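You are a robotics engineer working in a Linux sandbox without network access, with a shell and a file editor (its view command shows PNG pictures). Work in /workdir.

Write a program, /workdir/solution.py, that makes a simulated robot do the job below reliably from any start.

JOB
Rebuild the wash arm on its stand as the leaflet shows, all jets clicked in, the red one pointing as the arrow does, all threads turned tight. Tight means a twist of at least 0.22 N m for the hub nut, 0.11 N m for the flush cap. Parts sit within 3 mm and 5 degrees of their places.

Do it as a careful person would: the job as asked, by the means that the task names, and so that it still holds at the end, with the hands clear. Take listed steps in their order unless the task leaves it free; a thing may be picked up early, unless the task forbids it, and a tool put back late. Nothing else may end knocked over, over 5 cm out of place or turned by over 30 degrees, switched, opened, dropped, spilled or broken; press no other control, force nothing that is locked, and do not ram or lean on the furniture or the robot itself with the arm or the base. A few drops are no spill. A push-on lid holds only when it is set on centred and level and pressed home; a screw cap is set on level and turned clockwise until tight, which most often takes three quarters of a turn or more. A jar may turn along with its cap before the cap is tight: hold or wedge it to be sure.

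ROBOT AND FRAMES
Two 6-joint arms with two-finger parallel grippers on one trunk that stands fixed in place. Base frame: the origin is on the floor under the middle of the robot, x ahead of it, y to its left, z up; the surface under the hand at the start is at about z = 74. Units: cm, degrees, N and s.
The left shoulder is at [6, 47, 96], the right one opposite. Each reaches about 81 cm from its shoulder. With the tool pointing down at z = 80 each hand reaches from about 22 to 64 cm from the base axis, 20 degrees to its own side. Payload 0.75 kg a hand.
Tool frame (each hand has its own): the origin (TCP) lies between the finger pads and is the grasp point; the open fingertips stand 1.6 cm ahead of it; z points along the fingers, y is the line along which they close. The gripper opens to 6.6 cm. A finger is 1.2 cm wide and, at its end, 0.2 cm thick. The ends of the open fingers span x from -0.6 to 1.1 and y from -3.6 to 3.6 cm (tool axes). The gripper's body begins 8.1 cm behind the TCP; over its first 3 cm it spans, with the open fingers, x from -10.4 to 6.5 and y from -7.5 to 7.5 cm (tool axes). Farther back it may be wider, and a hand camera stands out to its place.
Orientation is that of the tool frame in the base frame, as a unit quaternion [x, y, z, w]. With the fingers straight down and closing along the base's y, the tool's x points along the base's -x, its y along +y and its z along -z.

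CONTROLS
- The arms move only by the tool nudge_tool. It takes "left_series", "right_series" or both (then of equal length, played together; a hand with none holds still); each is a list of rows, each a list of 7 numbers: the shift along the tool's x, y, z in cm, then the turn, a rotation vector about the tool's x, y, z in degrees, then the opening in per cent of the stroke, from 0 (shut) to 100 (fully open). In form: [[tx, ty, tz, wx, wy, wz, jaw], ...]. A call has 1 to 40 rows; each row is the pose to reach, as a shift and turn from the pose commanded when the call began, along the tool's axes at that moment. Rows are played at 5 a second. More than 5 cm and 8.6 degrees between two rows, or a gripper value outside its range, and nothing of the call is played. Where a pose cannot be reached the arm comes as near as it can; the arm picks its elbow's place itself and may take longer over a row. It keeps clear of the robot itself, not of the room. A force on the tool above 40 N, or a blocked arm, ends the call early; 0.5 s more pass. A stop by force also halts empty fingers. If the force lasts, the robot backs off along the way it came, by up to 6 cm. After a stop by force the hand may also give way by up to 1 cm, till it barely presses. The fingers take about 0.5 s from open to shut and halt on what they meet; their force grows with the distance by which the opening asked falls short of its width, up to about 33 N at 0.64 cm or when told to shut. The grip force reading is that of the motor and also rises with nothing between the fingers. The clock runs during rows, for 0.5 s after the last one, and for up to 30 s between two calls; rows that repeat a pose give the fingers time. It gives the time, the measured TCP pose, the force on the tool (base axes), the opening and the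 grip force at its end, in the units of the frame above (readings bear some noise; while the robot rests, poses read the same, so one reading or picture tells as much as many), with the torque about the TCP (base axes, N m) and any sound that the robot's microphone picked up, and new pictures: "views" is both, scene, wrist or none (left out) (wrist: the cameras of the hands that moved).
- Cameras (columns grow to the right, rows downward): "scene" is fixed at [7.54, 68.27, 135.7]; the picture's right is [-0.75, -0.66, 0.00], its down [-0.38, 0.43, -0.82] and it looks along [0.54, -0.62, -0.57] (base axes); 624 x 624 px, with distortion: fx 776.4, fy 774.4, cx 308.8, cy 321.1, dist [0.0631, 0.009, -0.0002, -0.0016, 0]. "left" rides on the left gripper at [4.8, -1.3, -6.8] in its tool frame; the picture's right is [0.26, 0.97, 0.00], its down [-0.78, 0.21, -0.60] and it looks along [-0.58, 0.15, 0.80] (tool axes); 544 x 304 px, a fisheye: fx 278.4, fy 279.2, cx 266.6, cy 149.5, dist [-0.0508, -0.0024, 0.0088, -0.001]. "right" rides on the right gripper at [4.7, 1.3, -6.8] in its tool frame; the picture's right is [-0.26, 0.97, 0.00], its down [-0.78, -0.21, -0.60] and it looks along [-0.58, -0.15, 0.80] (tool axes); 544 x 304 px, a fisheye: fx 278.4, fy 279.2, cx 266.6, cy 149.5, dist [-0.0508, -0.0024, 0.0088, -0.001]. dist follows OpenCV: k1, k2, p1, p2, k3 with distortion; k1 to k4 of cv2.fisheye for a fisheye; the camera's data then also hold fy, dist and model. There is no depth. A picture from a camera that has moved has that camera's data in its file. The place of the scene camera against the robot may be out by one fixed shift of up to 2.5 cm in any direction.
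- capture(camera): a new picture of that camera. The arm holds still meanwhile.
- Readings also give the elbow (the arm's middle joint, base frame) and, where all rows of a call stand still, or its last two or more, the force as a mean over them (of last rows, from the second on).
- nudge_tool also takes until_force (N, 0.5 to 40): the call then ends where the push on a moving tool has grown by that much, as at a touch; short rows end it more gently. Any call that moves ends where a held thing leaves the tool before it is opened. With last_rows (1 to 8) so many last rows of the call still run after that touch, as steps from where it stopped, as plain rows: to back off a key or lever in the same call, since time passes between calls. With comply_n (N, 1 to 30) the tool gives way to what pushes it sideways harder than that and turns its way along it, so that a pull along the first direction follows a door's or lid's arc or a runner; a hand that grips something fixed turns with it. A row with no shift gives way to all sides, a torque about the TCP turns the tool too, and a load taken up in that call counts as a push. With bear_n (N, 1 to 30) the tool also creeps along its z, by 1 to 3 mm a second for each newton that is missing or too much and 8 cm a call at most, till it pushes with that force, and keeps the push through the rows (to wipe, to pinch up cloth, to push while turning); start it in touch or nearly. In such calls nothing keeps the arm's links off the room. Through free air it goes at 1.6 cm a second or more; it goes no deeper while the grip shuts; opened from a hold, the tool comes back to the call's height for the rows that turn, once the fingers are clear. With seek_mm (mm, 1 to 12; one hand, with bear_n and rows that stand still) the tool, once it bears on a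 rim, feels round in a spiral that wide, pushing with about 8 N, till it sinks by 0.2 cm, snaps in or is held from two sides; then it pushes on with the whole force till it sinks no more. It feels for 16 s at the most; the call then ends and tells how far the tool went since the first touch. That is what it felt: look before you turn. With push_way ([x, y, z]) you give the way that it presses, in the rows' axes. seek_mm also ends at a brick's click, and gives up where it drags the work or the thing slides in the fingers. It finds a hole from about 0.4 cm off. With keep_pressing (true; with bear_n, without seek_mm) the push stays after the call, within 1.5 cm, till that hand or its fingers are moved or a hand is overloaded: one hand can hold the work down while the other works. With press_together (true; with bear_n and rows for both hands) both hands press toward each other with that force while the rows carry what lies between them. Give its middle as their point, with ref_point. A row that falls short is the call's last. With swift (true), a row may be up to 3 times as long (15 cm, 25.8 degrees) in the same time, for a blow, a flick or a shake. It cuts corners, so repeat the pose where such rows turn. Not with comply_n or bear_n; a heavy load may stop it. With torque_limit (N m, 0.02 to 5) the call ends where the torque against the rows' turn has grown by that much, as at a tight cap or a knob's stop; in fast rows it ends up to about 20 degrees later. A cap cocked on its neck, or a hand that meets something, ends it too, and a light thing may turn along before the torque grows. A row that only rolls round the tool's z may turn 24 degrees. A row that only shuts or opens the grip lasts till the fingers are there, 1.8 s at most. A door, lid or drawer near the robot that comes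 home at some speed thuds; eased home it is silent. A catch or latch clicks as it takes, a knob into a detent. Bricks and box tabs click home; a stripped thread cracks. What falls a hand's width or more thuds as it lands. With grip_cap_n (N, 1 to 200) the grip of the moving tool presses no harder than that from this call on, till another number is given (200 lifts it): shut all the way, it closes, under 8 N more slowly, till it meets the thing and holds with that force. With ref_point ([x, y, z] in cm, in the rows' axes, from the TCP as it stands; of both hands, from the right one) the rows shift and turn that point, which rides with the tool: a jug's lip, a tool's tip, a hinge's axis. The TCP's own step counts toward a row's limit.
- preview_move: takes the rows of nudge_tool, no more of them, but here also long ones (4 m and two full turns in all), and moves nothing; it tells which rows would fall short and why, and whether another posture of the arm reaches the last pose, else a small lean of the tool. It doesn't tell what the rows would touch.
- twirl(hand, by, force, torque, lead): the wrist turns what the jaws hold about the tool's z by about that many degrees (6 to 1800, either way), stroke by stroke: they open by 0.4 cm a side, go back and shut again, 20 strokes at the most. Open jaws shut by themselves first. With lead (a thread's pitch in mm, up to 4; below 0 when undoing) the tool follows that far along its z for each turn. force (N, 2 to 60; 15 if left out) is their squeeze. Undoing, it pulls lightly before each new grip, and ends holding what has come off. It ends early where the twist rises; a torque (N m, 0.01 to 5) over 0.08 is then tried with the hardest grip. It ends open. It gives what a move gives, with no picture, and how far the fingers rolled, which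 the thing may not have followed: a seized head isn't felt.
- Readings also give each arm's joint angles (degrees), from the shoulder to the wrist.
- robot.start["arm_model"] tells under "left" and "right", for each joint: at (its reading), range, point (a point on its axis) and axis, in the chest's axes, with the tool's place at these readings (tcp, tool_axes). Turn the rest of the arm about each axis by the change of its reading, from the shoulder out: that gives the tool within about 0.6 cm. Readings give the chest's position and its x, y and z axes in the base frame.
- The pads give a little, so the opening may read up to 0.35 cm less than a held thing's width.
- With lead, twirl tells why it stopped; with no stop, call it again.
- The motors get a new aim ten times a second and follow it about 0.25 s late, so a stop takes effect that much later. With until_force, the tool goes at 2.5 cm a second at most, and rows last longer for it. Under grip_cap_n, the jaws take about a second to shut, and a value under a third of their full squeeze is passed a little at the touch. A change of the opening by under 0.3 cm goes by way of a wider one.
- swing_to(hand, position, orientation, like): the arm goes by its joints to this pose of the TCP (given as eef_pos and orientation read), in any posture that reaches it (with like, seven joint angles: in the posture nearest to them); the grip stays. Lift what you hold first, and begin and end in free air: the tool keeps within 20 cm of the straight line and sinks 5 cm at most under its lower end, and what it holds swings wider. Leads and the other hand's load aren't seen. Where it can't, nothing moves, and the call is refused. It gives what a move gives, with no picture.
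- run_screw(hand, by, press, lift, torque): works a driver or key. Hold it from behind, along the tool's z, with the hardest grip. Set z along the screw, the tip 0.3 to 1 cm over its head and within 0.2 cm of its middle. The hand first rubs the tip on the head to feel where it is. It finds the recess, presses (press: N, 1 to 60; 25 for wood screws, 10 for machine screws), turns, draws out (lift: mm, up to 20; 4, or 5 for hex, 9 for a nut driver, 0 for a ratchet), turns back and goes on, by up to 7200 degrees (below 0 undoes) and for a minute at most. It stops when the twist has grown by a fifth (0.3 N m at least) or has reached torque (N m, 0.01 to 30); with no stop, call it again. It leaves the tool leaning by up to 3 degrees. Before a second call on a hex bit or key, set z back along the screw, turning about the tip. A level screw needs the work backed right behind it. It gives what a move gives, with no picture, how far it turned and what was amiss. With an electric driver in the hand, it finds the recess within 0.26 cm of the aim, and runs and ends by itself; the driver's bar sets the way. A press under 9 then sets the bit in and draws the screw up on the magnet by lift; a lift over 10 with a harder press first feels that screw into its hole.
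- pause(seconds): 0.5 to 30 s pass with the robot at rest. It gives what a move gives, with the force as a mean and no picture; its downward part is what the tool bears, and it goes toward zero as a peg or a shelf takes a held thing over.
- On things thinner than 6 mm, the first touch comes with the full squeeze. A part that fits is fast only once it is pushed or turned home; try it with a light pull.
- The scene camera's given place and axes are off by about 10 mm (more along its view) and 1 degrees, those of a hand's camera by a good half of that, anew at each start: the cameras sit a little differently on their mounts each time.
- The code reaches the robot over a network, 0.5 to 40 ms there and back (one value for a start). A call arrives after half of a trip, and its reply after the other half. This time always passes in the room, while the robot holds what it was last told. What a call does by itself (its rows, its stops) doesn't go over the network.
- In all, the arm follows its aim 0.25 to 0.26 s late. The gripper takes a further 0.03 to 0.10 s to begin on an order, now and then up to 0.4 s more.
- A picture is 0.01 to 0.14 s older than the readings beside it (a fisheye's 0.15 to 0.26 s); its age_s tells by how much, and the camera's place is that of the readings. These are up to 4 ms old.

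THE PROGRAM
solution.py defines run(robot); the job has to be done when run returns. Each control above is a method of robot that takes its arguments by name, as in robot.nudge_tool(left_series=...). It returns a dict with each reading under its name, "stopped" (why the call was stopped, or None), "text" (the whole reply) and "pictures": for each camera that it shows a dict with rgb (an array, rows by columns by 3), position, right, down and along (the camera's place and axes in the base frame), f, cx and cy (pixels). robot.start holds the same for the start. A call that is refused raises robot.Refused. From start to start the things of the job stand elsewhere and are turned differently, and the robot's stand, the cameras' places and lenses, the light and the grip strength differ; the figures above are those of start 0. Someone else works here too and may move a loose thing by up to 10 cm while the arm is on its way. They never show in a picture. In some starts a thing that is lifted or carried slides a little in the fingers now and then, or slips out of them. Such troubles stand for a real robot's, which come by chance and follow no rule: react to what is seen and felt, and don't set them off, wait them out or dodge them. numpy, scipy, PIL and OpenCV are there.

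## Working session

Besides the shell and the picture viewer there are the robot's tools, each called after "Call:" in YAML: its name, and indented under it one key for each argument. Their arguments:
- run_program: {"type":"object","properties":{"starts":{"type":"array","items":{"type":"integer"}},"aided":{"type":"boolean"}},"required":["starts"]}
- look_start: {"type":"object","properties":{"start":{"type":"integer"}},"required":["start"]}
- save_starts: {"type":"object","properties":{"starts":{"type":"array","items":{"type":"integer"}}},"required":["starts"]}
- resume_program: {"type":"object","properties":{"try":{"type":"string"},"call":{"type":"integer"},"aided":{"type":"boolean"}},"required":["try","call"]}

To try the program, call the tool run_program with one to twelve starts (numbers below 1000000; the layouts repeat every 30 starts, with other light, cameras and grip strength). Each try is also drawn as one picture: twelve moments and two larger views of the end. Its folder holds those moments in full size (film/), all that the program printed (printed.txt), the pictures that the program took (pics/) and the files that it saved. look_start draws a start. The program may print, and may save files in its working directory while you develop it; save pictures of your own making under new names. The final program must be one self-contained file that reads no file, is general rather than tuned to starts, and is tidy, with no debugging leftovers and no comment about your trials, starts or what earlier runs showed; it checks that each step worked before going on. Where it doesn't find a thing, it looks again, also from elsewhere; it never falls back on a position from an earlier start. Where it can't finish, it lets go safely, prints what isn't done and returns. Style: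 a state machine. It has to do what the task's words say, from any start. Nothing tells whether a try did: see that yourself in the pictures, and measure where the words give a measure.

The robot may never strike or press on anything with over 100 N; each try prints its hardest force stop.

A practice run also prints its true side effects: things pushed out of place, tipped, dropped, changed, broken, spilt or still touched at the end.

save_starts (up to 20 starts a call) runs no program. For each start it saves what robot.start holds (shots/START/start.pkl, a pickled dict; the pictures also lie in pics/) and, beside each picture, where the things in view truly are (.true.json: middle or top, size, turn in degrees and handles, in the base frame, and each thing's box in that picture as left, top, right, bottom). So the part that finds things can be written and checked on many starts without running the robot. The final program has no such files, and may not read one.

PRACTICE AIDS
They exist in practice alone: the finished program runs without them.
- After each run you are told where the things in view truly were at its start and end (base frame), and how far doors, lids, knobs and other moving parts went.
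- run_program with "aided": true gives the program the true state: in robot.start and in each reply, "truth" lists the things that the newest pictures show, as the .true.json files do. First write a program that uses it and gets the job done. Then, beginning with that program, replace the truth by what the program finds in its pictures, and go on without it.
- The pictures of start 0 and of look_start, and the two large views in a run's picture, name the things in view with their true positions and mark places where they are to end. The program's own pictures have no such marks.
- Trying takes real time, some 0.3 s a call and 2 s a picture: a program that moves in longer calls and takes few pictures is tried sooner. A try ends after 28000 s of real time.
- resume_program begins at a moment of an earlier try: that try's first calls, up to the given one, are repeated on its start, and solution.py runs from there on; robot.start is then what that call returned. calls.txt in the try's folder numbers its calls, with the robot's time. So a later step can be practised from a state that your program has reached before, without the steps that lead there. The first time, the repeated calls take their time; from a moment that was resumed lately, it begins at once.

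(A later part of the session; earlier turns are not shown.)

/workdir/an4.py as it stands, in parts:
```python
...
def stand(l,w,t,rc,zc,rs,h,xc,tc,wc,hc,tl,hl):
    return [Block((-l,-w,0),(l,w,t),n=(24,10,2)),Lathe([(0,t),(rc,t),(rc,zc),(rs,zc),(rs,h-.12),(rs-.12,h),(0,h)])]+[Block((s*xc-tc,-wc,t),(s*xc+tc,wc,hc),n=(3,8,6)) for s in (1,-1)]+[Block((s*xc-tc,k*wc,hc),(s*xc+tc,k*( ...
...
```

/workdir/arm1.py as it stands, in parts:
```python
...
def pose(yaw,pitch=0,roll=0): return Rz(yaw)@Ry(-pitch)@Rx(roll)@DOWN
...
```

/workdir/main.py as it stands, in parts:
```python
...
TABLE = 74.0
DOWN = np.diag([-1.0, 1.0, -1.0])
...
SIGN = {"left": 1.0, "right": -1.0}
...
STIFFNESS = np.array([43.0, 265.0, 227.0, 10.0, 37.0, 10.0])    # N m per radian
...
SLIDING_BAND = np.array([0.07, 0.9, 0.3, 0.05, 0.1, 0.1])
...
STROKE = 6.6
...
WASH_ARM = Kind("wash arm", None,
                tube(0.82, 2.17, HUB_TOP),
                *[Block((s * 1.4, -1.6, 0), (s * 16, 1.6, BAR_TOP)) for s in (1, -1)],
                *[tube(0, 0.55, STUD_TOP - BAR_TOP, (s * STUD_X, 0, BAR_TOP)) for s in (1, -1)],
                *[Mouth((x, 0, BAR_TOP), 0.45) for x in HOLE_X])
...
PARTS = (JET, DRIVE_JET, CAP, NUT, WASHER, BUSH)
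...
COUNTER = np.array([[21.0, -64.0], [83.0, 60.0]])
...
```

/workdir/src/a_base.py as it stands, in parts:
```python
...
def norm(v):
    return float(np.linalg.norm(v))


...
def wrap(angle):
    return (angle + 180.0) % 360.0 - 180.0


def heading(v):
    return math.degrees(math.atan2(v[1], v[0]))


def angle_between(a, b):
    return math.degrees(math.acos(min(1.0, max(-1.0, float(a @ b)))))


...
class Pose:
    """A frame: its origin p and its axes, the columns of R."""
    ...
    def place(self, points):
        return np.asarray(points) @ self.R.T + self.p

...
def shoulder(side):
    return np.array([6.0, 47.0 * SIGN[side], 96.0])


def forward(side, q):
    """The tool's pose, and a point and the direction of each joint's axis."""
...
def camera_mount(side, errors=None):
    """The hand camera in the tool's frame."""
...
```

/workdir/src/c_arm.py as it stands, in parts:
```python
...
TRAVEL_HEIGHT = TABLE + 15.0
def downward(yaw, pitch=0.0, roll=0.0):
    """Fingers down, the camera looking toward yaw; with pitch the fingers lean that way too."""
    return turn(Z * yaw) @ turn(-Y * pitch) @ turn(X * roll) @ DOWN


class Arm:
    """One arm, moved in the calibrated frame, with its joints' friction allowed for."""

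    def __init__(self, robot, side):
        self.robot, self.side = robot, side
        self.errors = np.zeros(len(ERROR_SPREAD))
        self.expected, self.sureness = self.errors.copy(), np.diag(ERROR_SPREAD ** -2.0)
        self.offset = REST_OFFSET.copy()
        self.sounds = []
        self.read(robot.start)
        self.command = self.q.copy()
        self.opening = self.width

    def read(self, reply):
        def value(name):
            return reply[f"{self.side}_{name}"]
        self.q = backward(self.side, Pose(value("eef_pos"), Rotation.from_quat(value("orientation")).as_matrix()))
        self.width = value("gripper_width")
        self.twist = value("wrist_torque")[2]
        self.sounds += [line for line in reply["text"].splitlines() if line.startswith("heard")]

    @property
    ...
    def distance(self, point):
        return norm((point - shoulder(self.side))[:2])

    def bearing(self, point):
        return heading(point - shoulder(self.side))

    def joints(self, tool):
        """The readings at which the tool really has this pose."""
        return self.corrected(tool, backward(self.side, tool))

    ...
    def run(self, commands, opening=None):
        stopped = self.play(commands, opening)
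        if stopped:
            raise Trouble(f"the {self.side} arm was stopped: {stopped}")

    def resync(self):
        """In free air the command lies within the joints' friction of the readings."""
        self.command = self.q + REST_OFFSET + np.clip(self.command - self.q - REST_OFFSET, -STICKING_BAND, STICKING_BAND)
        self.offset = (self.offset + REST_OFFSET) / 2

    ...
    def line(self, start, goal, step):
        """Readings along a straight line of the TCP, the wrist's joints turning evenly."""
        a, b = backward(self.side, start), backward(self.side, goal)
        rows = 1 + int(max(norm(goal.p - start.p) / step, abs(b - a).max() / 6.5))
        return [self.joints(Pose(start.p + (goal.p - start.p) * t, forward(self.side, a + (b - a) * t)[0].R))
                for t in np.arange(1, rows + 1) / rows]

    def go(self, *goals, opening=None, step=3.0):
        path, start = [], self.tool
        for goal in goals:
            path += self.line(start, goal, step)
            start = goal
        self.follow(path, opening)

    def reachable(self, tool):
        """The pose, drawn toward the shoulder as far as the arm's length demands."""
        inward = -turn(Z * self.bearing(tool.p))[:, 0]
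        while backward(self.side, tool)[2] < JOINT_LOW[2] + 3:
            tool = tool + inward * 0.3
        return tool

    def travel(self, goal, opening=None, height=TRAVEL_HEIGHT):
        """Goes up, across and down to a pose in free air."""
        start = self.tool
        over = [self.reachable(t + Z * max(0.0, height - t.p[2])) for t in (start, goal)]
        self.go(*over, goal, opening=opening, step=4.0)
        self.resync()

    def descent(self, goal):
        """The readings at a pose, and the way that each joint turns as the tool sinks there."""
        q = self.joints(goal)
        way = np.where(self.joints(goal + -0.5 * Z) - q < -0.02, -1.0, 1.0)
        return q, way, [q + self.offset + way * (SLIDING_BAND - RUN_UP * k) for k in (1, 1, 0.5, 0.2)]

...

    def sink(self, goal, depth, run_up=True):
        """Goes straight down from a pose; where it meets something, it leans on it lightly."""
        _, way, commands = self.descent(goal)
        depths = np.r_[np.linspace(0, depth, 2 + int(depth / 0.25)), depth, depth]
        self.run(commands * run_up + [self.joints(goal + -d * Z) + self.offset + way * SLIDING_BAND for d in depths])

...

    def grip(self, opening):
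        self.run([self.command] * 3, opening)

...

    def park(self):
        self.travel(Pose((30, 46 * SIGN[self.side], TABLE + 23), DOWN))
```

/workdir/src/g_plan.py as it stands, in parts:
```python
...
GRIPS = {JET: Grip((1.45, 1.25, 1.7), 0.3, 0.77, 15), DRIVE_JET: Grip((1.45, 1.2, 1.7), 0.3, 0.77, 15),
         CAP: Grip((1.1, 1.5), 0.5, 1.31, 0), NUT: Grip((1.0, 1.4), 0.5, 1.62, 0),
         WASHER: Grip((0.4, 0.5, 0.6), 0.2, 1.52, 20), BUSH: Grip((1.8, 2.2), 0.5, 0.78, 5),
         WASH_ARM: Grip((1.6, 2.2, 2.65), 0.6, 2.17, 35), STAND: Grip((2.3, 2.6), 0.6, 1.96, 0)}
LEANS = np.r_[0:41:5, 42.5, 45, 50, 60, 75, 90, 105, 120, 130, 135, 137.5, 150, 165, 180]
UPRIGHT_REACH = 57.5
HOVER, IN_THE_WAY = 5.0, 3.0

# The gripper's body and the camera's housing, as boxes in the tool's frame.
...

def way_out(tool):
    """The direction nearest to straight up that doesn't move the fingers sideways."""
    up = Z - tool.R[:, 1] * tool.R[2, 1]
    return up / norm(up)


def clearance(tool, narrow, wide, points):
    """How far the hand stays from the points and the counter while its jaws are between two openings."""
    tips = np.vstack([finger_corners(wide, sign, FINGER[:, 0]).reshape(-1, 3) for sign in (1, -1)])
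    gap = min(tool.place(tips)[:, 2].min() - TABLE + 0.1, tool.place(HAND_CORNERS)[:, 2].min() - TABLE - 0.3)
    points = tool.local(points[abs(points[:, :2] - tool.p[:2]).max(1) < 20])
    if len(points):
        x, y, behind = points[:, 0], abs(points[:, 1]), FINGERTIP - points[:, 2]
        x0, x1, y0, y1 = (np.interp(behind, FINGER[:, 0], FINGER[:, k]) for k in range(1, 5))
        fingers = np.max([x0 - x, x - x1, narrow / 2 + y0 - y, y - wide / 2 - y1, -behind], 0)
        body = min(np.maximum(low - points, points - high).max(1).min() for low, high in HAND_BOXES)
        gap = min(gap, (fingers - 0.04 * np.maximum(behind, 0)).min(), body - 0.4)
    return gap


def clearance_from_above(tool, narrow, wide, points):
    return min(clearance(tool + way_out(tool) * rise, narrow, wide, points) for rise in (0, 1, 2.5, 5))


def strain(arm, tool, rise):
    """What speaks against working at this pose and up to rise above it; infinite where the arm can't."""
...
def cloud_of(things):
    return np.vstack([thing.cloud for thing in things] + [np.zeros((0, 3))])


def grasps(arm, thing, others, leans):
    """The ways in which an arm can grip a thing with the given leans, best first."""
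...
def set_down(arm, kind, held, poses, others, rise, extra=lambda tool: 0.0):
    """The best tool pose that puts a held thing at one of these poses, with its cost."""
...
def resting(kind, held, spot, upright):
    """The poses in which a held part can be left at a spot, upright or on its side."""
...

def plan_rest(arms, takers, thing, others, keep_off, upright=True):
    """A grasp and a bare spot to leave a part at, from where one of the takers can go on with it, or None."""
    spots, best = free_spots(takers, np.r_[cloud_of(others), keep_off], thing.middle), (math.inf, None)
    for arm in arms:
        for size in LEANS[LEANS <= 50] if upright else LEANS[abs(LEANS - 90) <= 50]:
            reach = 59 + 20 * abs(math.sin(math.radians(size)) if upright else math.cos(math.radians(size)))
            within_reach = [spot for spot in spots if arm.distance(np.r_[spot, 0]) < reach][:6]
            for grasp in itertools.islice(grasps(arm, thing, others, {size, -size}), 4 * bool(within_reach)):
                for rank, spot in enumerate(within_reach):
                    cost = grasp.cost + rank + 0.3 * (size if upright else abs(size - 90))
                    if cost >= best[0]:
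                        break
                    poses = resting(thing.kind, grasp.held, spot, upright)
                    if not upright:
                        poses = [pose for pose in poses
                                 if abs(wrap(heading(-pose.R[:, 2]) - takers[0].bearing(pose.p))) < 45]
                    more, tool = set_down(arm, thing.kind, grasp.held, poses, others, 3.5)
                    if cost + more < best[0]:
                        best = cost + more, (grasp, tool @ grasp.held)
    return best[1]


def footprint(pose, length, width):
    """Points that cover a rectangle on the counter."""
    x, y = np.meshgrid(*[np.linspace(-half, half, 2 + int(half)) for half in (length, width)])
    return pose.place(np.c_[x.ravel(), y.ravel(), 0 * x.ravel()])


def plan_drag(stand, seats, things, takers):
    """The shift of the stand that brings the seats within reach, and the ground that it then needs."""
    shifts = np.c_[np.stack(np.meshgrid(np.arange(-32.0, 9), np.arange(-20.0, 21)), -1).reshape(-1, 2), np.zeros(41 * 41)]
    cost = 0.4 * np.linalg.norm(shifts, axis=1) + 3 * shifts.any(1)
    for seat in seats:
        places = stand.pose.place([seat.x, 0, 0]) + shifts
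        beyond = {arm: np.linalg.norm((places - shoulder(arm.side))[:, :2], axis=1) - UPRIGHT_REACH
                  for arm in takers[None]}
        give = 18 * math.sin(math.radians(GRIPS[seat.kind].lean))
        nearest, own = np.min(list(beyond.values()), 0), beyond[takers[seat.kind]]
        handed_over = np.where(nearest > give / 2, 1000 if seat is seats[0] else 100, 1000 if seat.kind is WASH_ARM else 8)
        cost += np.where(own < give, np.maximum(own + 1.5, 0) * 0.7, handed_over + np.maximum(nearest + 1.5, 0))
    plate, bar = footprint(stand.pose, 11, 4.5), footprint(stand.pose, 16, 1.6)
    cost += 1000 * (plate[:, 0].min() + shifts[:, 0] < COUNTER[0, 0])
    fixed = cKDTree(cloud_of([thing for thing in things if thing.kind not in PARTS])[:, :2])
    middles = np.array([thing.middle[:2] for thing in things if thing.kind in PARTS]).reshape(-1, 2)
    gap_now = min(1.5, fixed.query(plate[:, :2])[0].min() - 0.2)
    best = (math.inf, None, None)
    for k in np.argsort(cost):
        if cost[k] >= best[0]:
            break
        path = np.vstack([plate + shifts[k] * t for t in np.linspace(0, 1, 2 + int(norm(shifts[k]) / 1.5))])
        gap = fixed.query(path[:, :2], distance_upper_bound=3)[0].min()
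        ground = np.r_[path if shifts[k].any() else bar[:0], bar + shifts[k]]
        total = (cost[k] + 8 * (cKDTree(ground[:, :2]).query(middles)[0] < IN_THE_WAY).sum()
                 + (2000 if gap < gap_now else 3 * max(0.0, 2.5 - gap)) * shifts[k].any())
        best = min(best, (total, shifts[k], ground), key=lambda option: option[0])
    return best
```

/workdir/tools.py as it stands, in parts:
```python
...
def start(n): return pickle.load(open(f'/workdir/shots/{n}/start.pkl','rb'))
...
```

View /workdir/v/a.png

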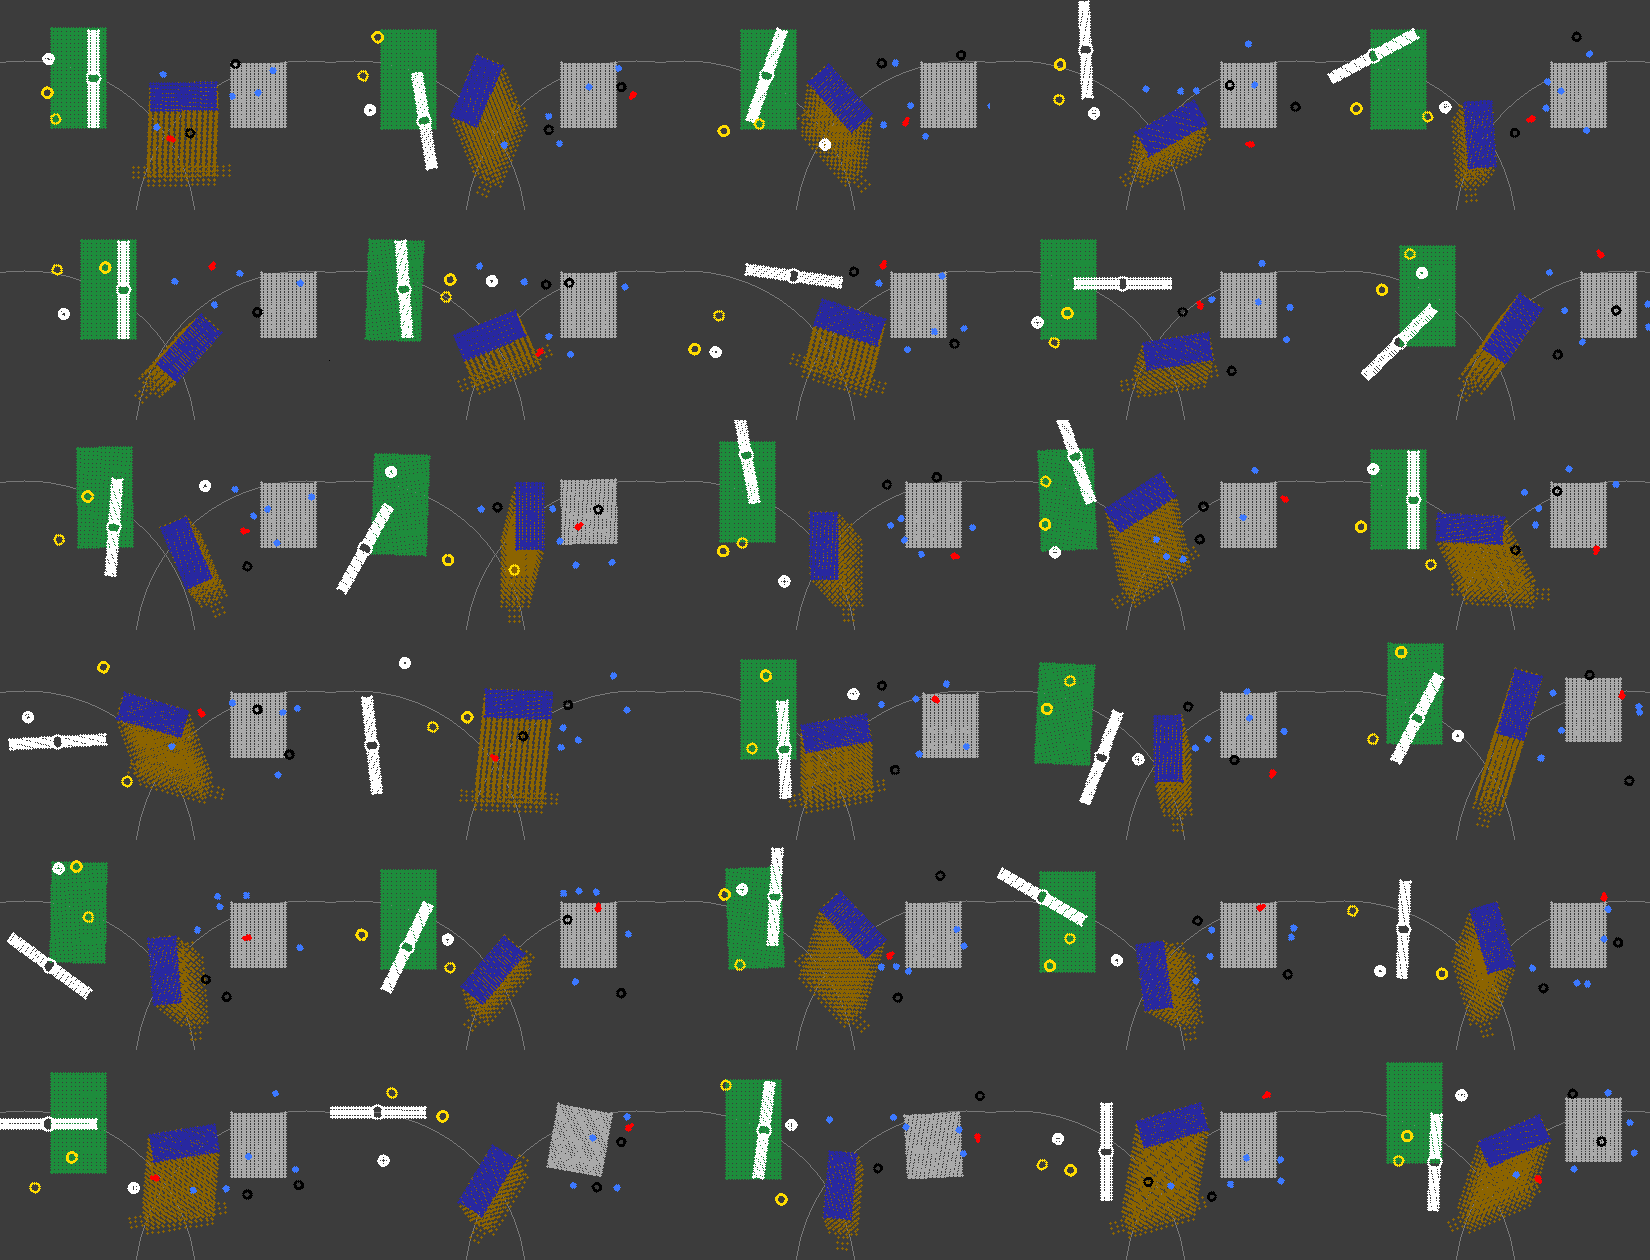

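```bash
cd /workdir; python3 - <<'EOF'
s=open('src/g_plan.py').read()
i=s.index('def plan_rest'); j=s.index('def footprint')
s=s[:i]+'''def stowing(arm, kind, held, spots, others, upright):
    """The best pose in which to leave a held part at one of the spots, with its cost.

    A part that is laid on its side gets its top toward the shoulder, so that it can be stood up next.
    """
    lean = angle_between(held.R[:, 2], -Z)
    lean = lean if upright else abs(lean - 90)
    reach, best = 59.5 + 20 * math.sin(math.radians(lean)), (math.inf, None)
    for rank, spot in enumerate([spot for spot in spots if arm.distance(np.r_[spot, 0]) < reach][:8]):
        if rank >= best[0] or lean > 55:
            break
        poses = [pose for pose in resting(kind, held, spot, upright)
                 if upright or abs(wrap(heading(-pose.R[:, 2]) - arm.bearing(pose.p))) < 45]
        cost, tool = set_down(arm, kind, held, poses, others, 3.5)
        if cost + rank < best[0]:
            best = cost + rank, tool @ held
    return best[0] + 0.3 * lean, best[1]


def plan_rest(arms, thing, spots, others, upright):
    """A grasp by which a part can be left at one of the spots, upright or on its side, or None."""
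    best = (math.inf, None)
    for arm, size in itertools.product(arms, LEANS[abs(LEANS - (0 if upright else 90)) <= 50]):
        for grasp in itertools.islice(grasps(arm, thing, others, {size, -size}), 3):
            if grasp.cost < best[0]:
                cost = grasp.cost + stowing(arm, thing.kind, grasp.held, spots, others, upright)[0]
                best = min(best, (cost, grasp), key=lambda option: option[0])
    return best[1]


def viewpoint(arm, point, azimuth, distance, points):
    """A tool pose from which the camera looks at a point from about that side, or None."""
    ray = -camera_mount(arm.side).p
    ideas = []
    for aside, pitch, farther in itertools.product((0, -20, 20, -40, 40), (0, -12, 12, 25), (0, 4, 8)):
        R = downward(azimuth + aside, pitch)
        tool = Pose(point - R @ ray * ((distance + farther) / norm(ray) - 1), R)
        ideas.append((abs(aside) / 4 + abs(pitch) / 3 + farther + strain(arm, tool, 0), tool))
    return next((tool for cost, tool in sorted(ideas, key=lambda idea: idea[0])
                 if cost < math.inf and clearance_from_above(tool, 0, STROKE, points) > 2), None)


'''+s[j:]
i=s.index('def plan_drag')
s=s[:i]+'''def plan_drag(arms, stand, seats, things):
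    """The shift of the stand that brings the seats within reach, and the ground that it needs for that."""
    shifts = np.array(list(itertools.product(range(-32, 9), range(-20, 21), [0])), float)
    cost = 0.4 * np.linalg.norm(shifts, axis=1)
    for seat in seats:
        places = stand.pose.place([seat.x, 0, 0]) + shifts
        beyond = [np.linalg.norm((places - shoulder(arm.side))[:, :2], axis=1) - UPRIGHT_REACH for arm in arms]
        parts = [thing.middle for thing in things if thing.kind is seat.kind]
        own = beyond[np.argmin([sum(map(arm.distance, parts)) for arm in arms])]
        nearest, give = np.min(beyond, 0), 18 * math.sin(math.radians(GRIPS[seat.kind].lean))
        by_other = np.where(nearest > give / 2, 500 if seat is seats[0] else 100, 500 if seat.kind is WASH_ARM else 8)
        cost += np.where(own < give, 0.7 * np.maximum(own + 1.5, 0), by_other + np.maximum(nearest + 1.5, 0))
    plate, bar = footprint(stand.pose, 11, 4.5), footprint(stand.pose, 16, 1.6)
    cost += 1000 * (plate[:, 0].min() + shifts[:, 0] < COUNTER[0, 0])
    fixed = cKDTree(np.r_[cloud_of([thing for thing in things if thing.kind not in PARTS])[:, :2], [(0, 0)]])
    least_gap = min(1.5, fixed.query(plate[:, :2])[0].min() - 0.2)
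    best = (math.inf, None, None)
    for k in np.argsort(cost):
        if cost[k] >= best[0]:
            break
        total, ground = cost[k], bar + shifts[k]
        if shifts[k].any():
            path = np.vstack([plate + shifts[k] * t for t in np.linspace(0, 1, 2 + int(norm(shifts[k]) / 1.5))])
            gap = fixed.query(path[:, :2], distance_upper_bound=3)[0].min()
            total, ground = total + 3 + (2000 if gap < least_gap else 3 * max(0.0, 2.5 - gap)), np.r_[ground, path]
        best = min(best, (total + 8 * len(in_the_way(things, ground)), shifts[k], ground), key=lambda option: option[0])
    return best[1:]


def in_the_way(things, ground):
    return [thing for thing in things
            if thing.kind in PARTS and np.hypot(*(ground - thing.middle)[:, :2].T).min() < 2.0 + thing.kind.radius]
'''
s=s.replace('HOVER, IN_THE_WAY = 5.0, 3.0\n','')
open('src/g_plan.py','w').write(s)

s=open('src/c_arm.py').read()
i=s.index('    def sink('); j=s.index('    def grip(')
s=s[:i]+'''    def sink(self, start, goal):
        """Goes on down from where it has landed; where it meets something, it leans on it lightly."""
        lead = self.offset + self.descent(start)[1] * SLIDING_BAND
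        shares = np.r_[np.linspace(0, 1, 3 + int(norm(goal.p - start.p) / 0.3))[1:], 1, 1]
        self.run([self.joints(Pose(start.p + (goal.p - start.p) * t, goal.R)) + lead for t in shares])

    def pushing(self, q, force):
        """The command under which the tool pushes with a force at these readings."""
        tool, points, axes = forward(self.side, q)
        bend = np.degrees(np.cross(axes, tool.p - points) @ force / 100 / STIFFNESS)
        return q + self.offset + bend + np.clip(bend / 0.1, -1, 1) * SLIDING_BAND

    def press(self, force, rows=3):
        self.run([self.pushing(self.q, -force * Z)] * rows)

    def withdraw(self, rise=4.0):
        """Draws the fingers up, away from what lies between them."""
        self.go(self.reachable(self.tool + way_out(self.tool) * rise), step=1.0)
        self.resync()

'''+s[j:]
s=s.replace('''class Arm:
''','''def way_out(tool):
    """The direction nearest to straight up that doesn't move the fingers sideways."""
    up = Z - tool.R[:, 1] * tool.R[2, 1]
    return up / norm(up)


class Arm:
''')
s=s.replace('''    def park(self):
        self.travel(Pose((30, 46 * SIGN[self.side], TABLE + 23), DOWN))
''','''    def park(self):
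        home = Pose((28, 50 * SIGN[self.side], TABLE + 23), DOWN)
        if norm(self.tool.p - home.p) > 4:
            self.travel(home, STROKE, TRAVEL_HEIGHT + 3)
''')
s=s.replace('''        self.sounds += [line for line in reply["text"].splitlines() if line.startswith("heard")]
''','''        self.heard += "".join(line for line in reply["text"].splitlines() if line.startswith("heard"))
''').replace("self.sounds = []",'self.heard = ""')
open('src/c_arm.py','w').write(s)
s=open('src/g_plan.py').read()
i=s.index('def way_out'); j=s.index('def clearance(')
s=s[:i]+s[j:]
open('src/g_plan.py','w').write(s)
EOF
python3 - <<'EOF'
import pickle
L=pickle.load(open('/workdir/runs/016_start31/log.pkl','rb'))
print(L[3][2]['text']); print(L[3][2].keys())
EOF
grep -n "spin\|stroke" runs/015*/out.txt | cut -c1-170 | tail -24
```

```text
taken
dict_keys(['stopped', 'text', 'taken', 'pictures'])
9:r stroke at [41.33 -7.35 82.46] off [0.4  0.6  0.21 0.16 0.31 0.21] F [2.8, 1.1, 0.6] [0.15, -0.3, 0.04] w 2.48 24.1 647.6 
15:r stroke at [41.25 -7.42 82.57] off [0.37 0.89 0.06 0.33 0.22 0.4 ] F [-2.6, -5.3, 3.7] [0.18, -0.4, 0.09] w 2.51 23.8 669.4 
21:r stroke at [41.14 -7.78 82.1 ] off [ 0.66  0.68  0.37  0.24 -0.48  0.62] F [0.3, -1.9, 6.6] [0.32, -0.16, 0.06] w 2.59 23.1 694.4 
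27:r stroke at [40.91 -7.79 82.21] off [ 0.45  0.64  0.52  0.39 -0.32  0.64] F [2.4, 1.3, 7.4] [0.31, -0.21, 0.07] w 2.5 23.9 714.8 
33:r stroke at [40.78 -7.65 81.94] off [ 0.07  1.11 -0.51 -0.06  0.75 -0.09] F [1.5, 2.2, 0.1] [-0.23, 0.23, -0.14] w 2.59 23.9 738.2 ['stopped in row 14 (right hand): th
36:   spin 26.3 off 3.00 [0.11, -0.18, 0.21] 2.58 [40.78 -7.65 81.94]
37:   spin 29.3 off 2.97 [0.26, -0.2, 0.17] 2.58 [40.78 -7.67 81.94]
39:   spin 32.4 off 2.85 [0.36, -0.15, 0.23] 2.58 [40.79 -7.69 81.94]
40:   spin 35.0 off 3.26 [0.15, -0.04, 0.25] 2.59 [40.8  -7.73 81.92]
41:   spin 38.6 off 2.64 [0.18, -0.26, 0.21] 2.63 [40.83 -7.75 81.93]
42:   spin 41.8 off 2.45 [-0.03, 0.09, 0.18] 2.6 [40.82 -7.78 81.92]
44:   spin 45.1 off 2.17 [-0.12, 0.26, 0.14] 2.59 [40.85 -7.79 81.95]
45:   spin 48.4 off 1.90 [-0.14, 0.23, 0.09] 2.59 [40.92 -7.81 81.95]
46:   spin 51.8 off 1.50 [0.17, -0.26, 0.05] 2.55 [40.92 -7.85 81.96]
47:   spin 53.9 off 2.37 [-0.07, 0.15, 0.18] 2.48 [40.97 -7.87 81.95]
49:   spin 56.5 off 2.78 [-0.17, 0.26, 0.25] 2.51 [40.97 -7.89 81.95]
50:   spin 58.3 off 3.97 [0.13, -0.3, 0.46] 2.51 [40.99 -7.91 81.95]
51:   spin 61.2 off 4.05 [0.13, -0.31, 0.48] 2.5 [41.05 -7.96 81.95]
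52:   spin 64.6 off 3.65 [0.15, -0.34, 0.4] 2.53 [41.14 -8.02 81.95]
```

```bash
cd /workdir && ls && wc -l src/*.py
```

```text
__pycache__
an1.py
an10.py
an11.py
an12.py
an2.py
an3.py
an4.py
an5.py
an6.py
an7.py
an8.py
an9.py
arm0.py
arm1.py
build.py
cal004.pkl
dev.py
dev0.py
dims.pkl
dims.py
fing.pkl
kin.py
main.py
off.py
pics
runs
shots
solution.py
src
start0
survey_dev.py
t1.py
t2.py
t3.py
t4.py
t5.py
t6.py
t7.py
t8.py
tools.py
v
vis.py
  172 src/a_base.py
  142 src/b_camera.py
  180 src/c_arm.py
  195 src/d_shapes.py
  295 src/e_fit.py
  242 src/f_find.py
  260 src/g_plan.py
 1486 total
```

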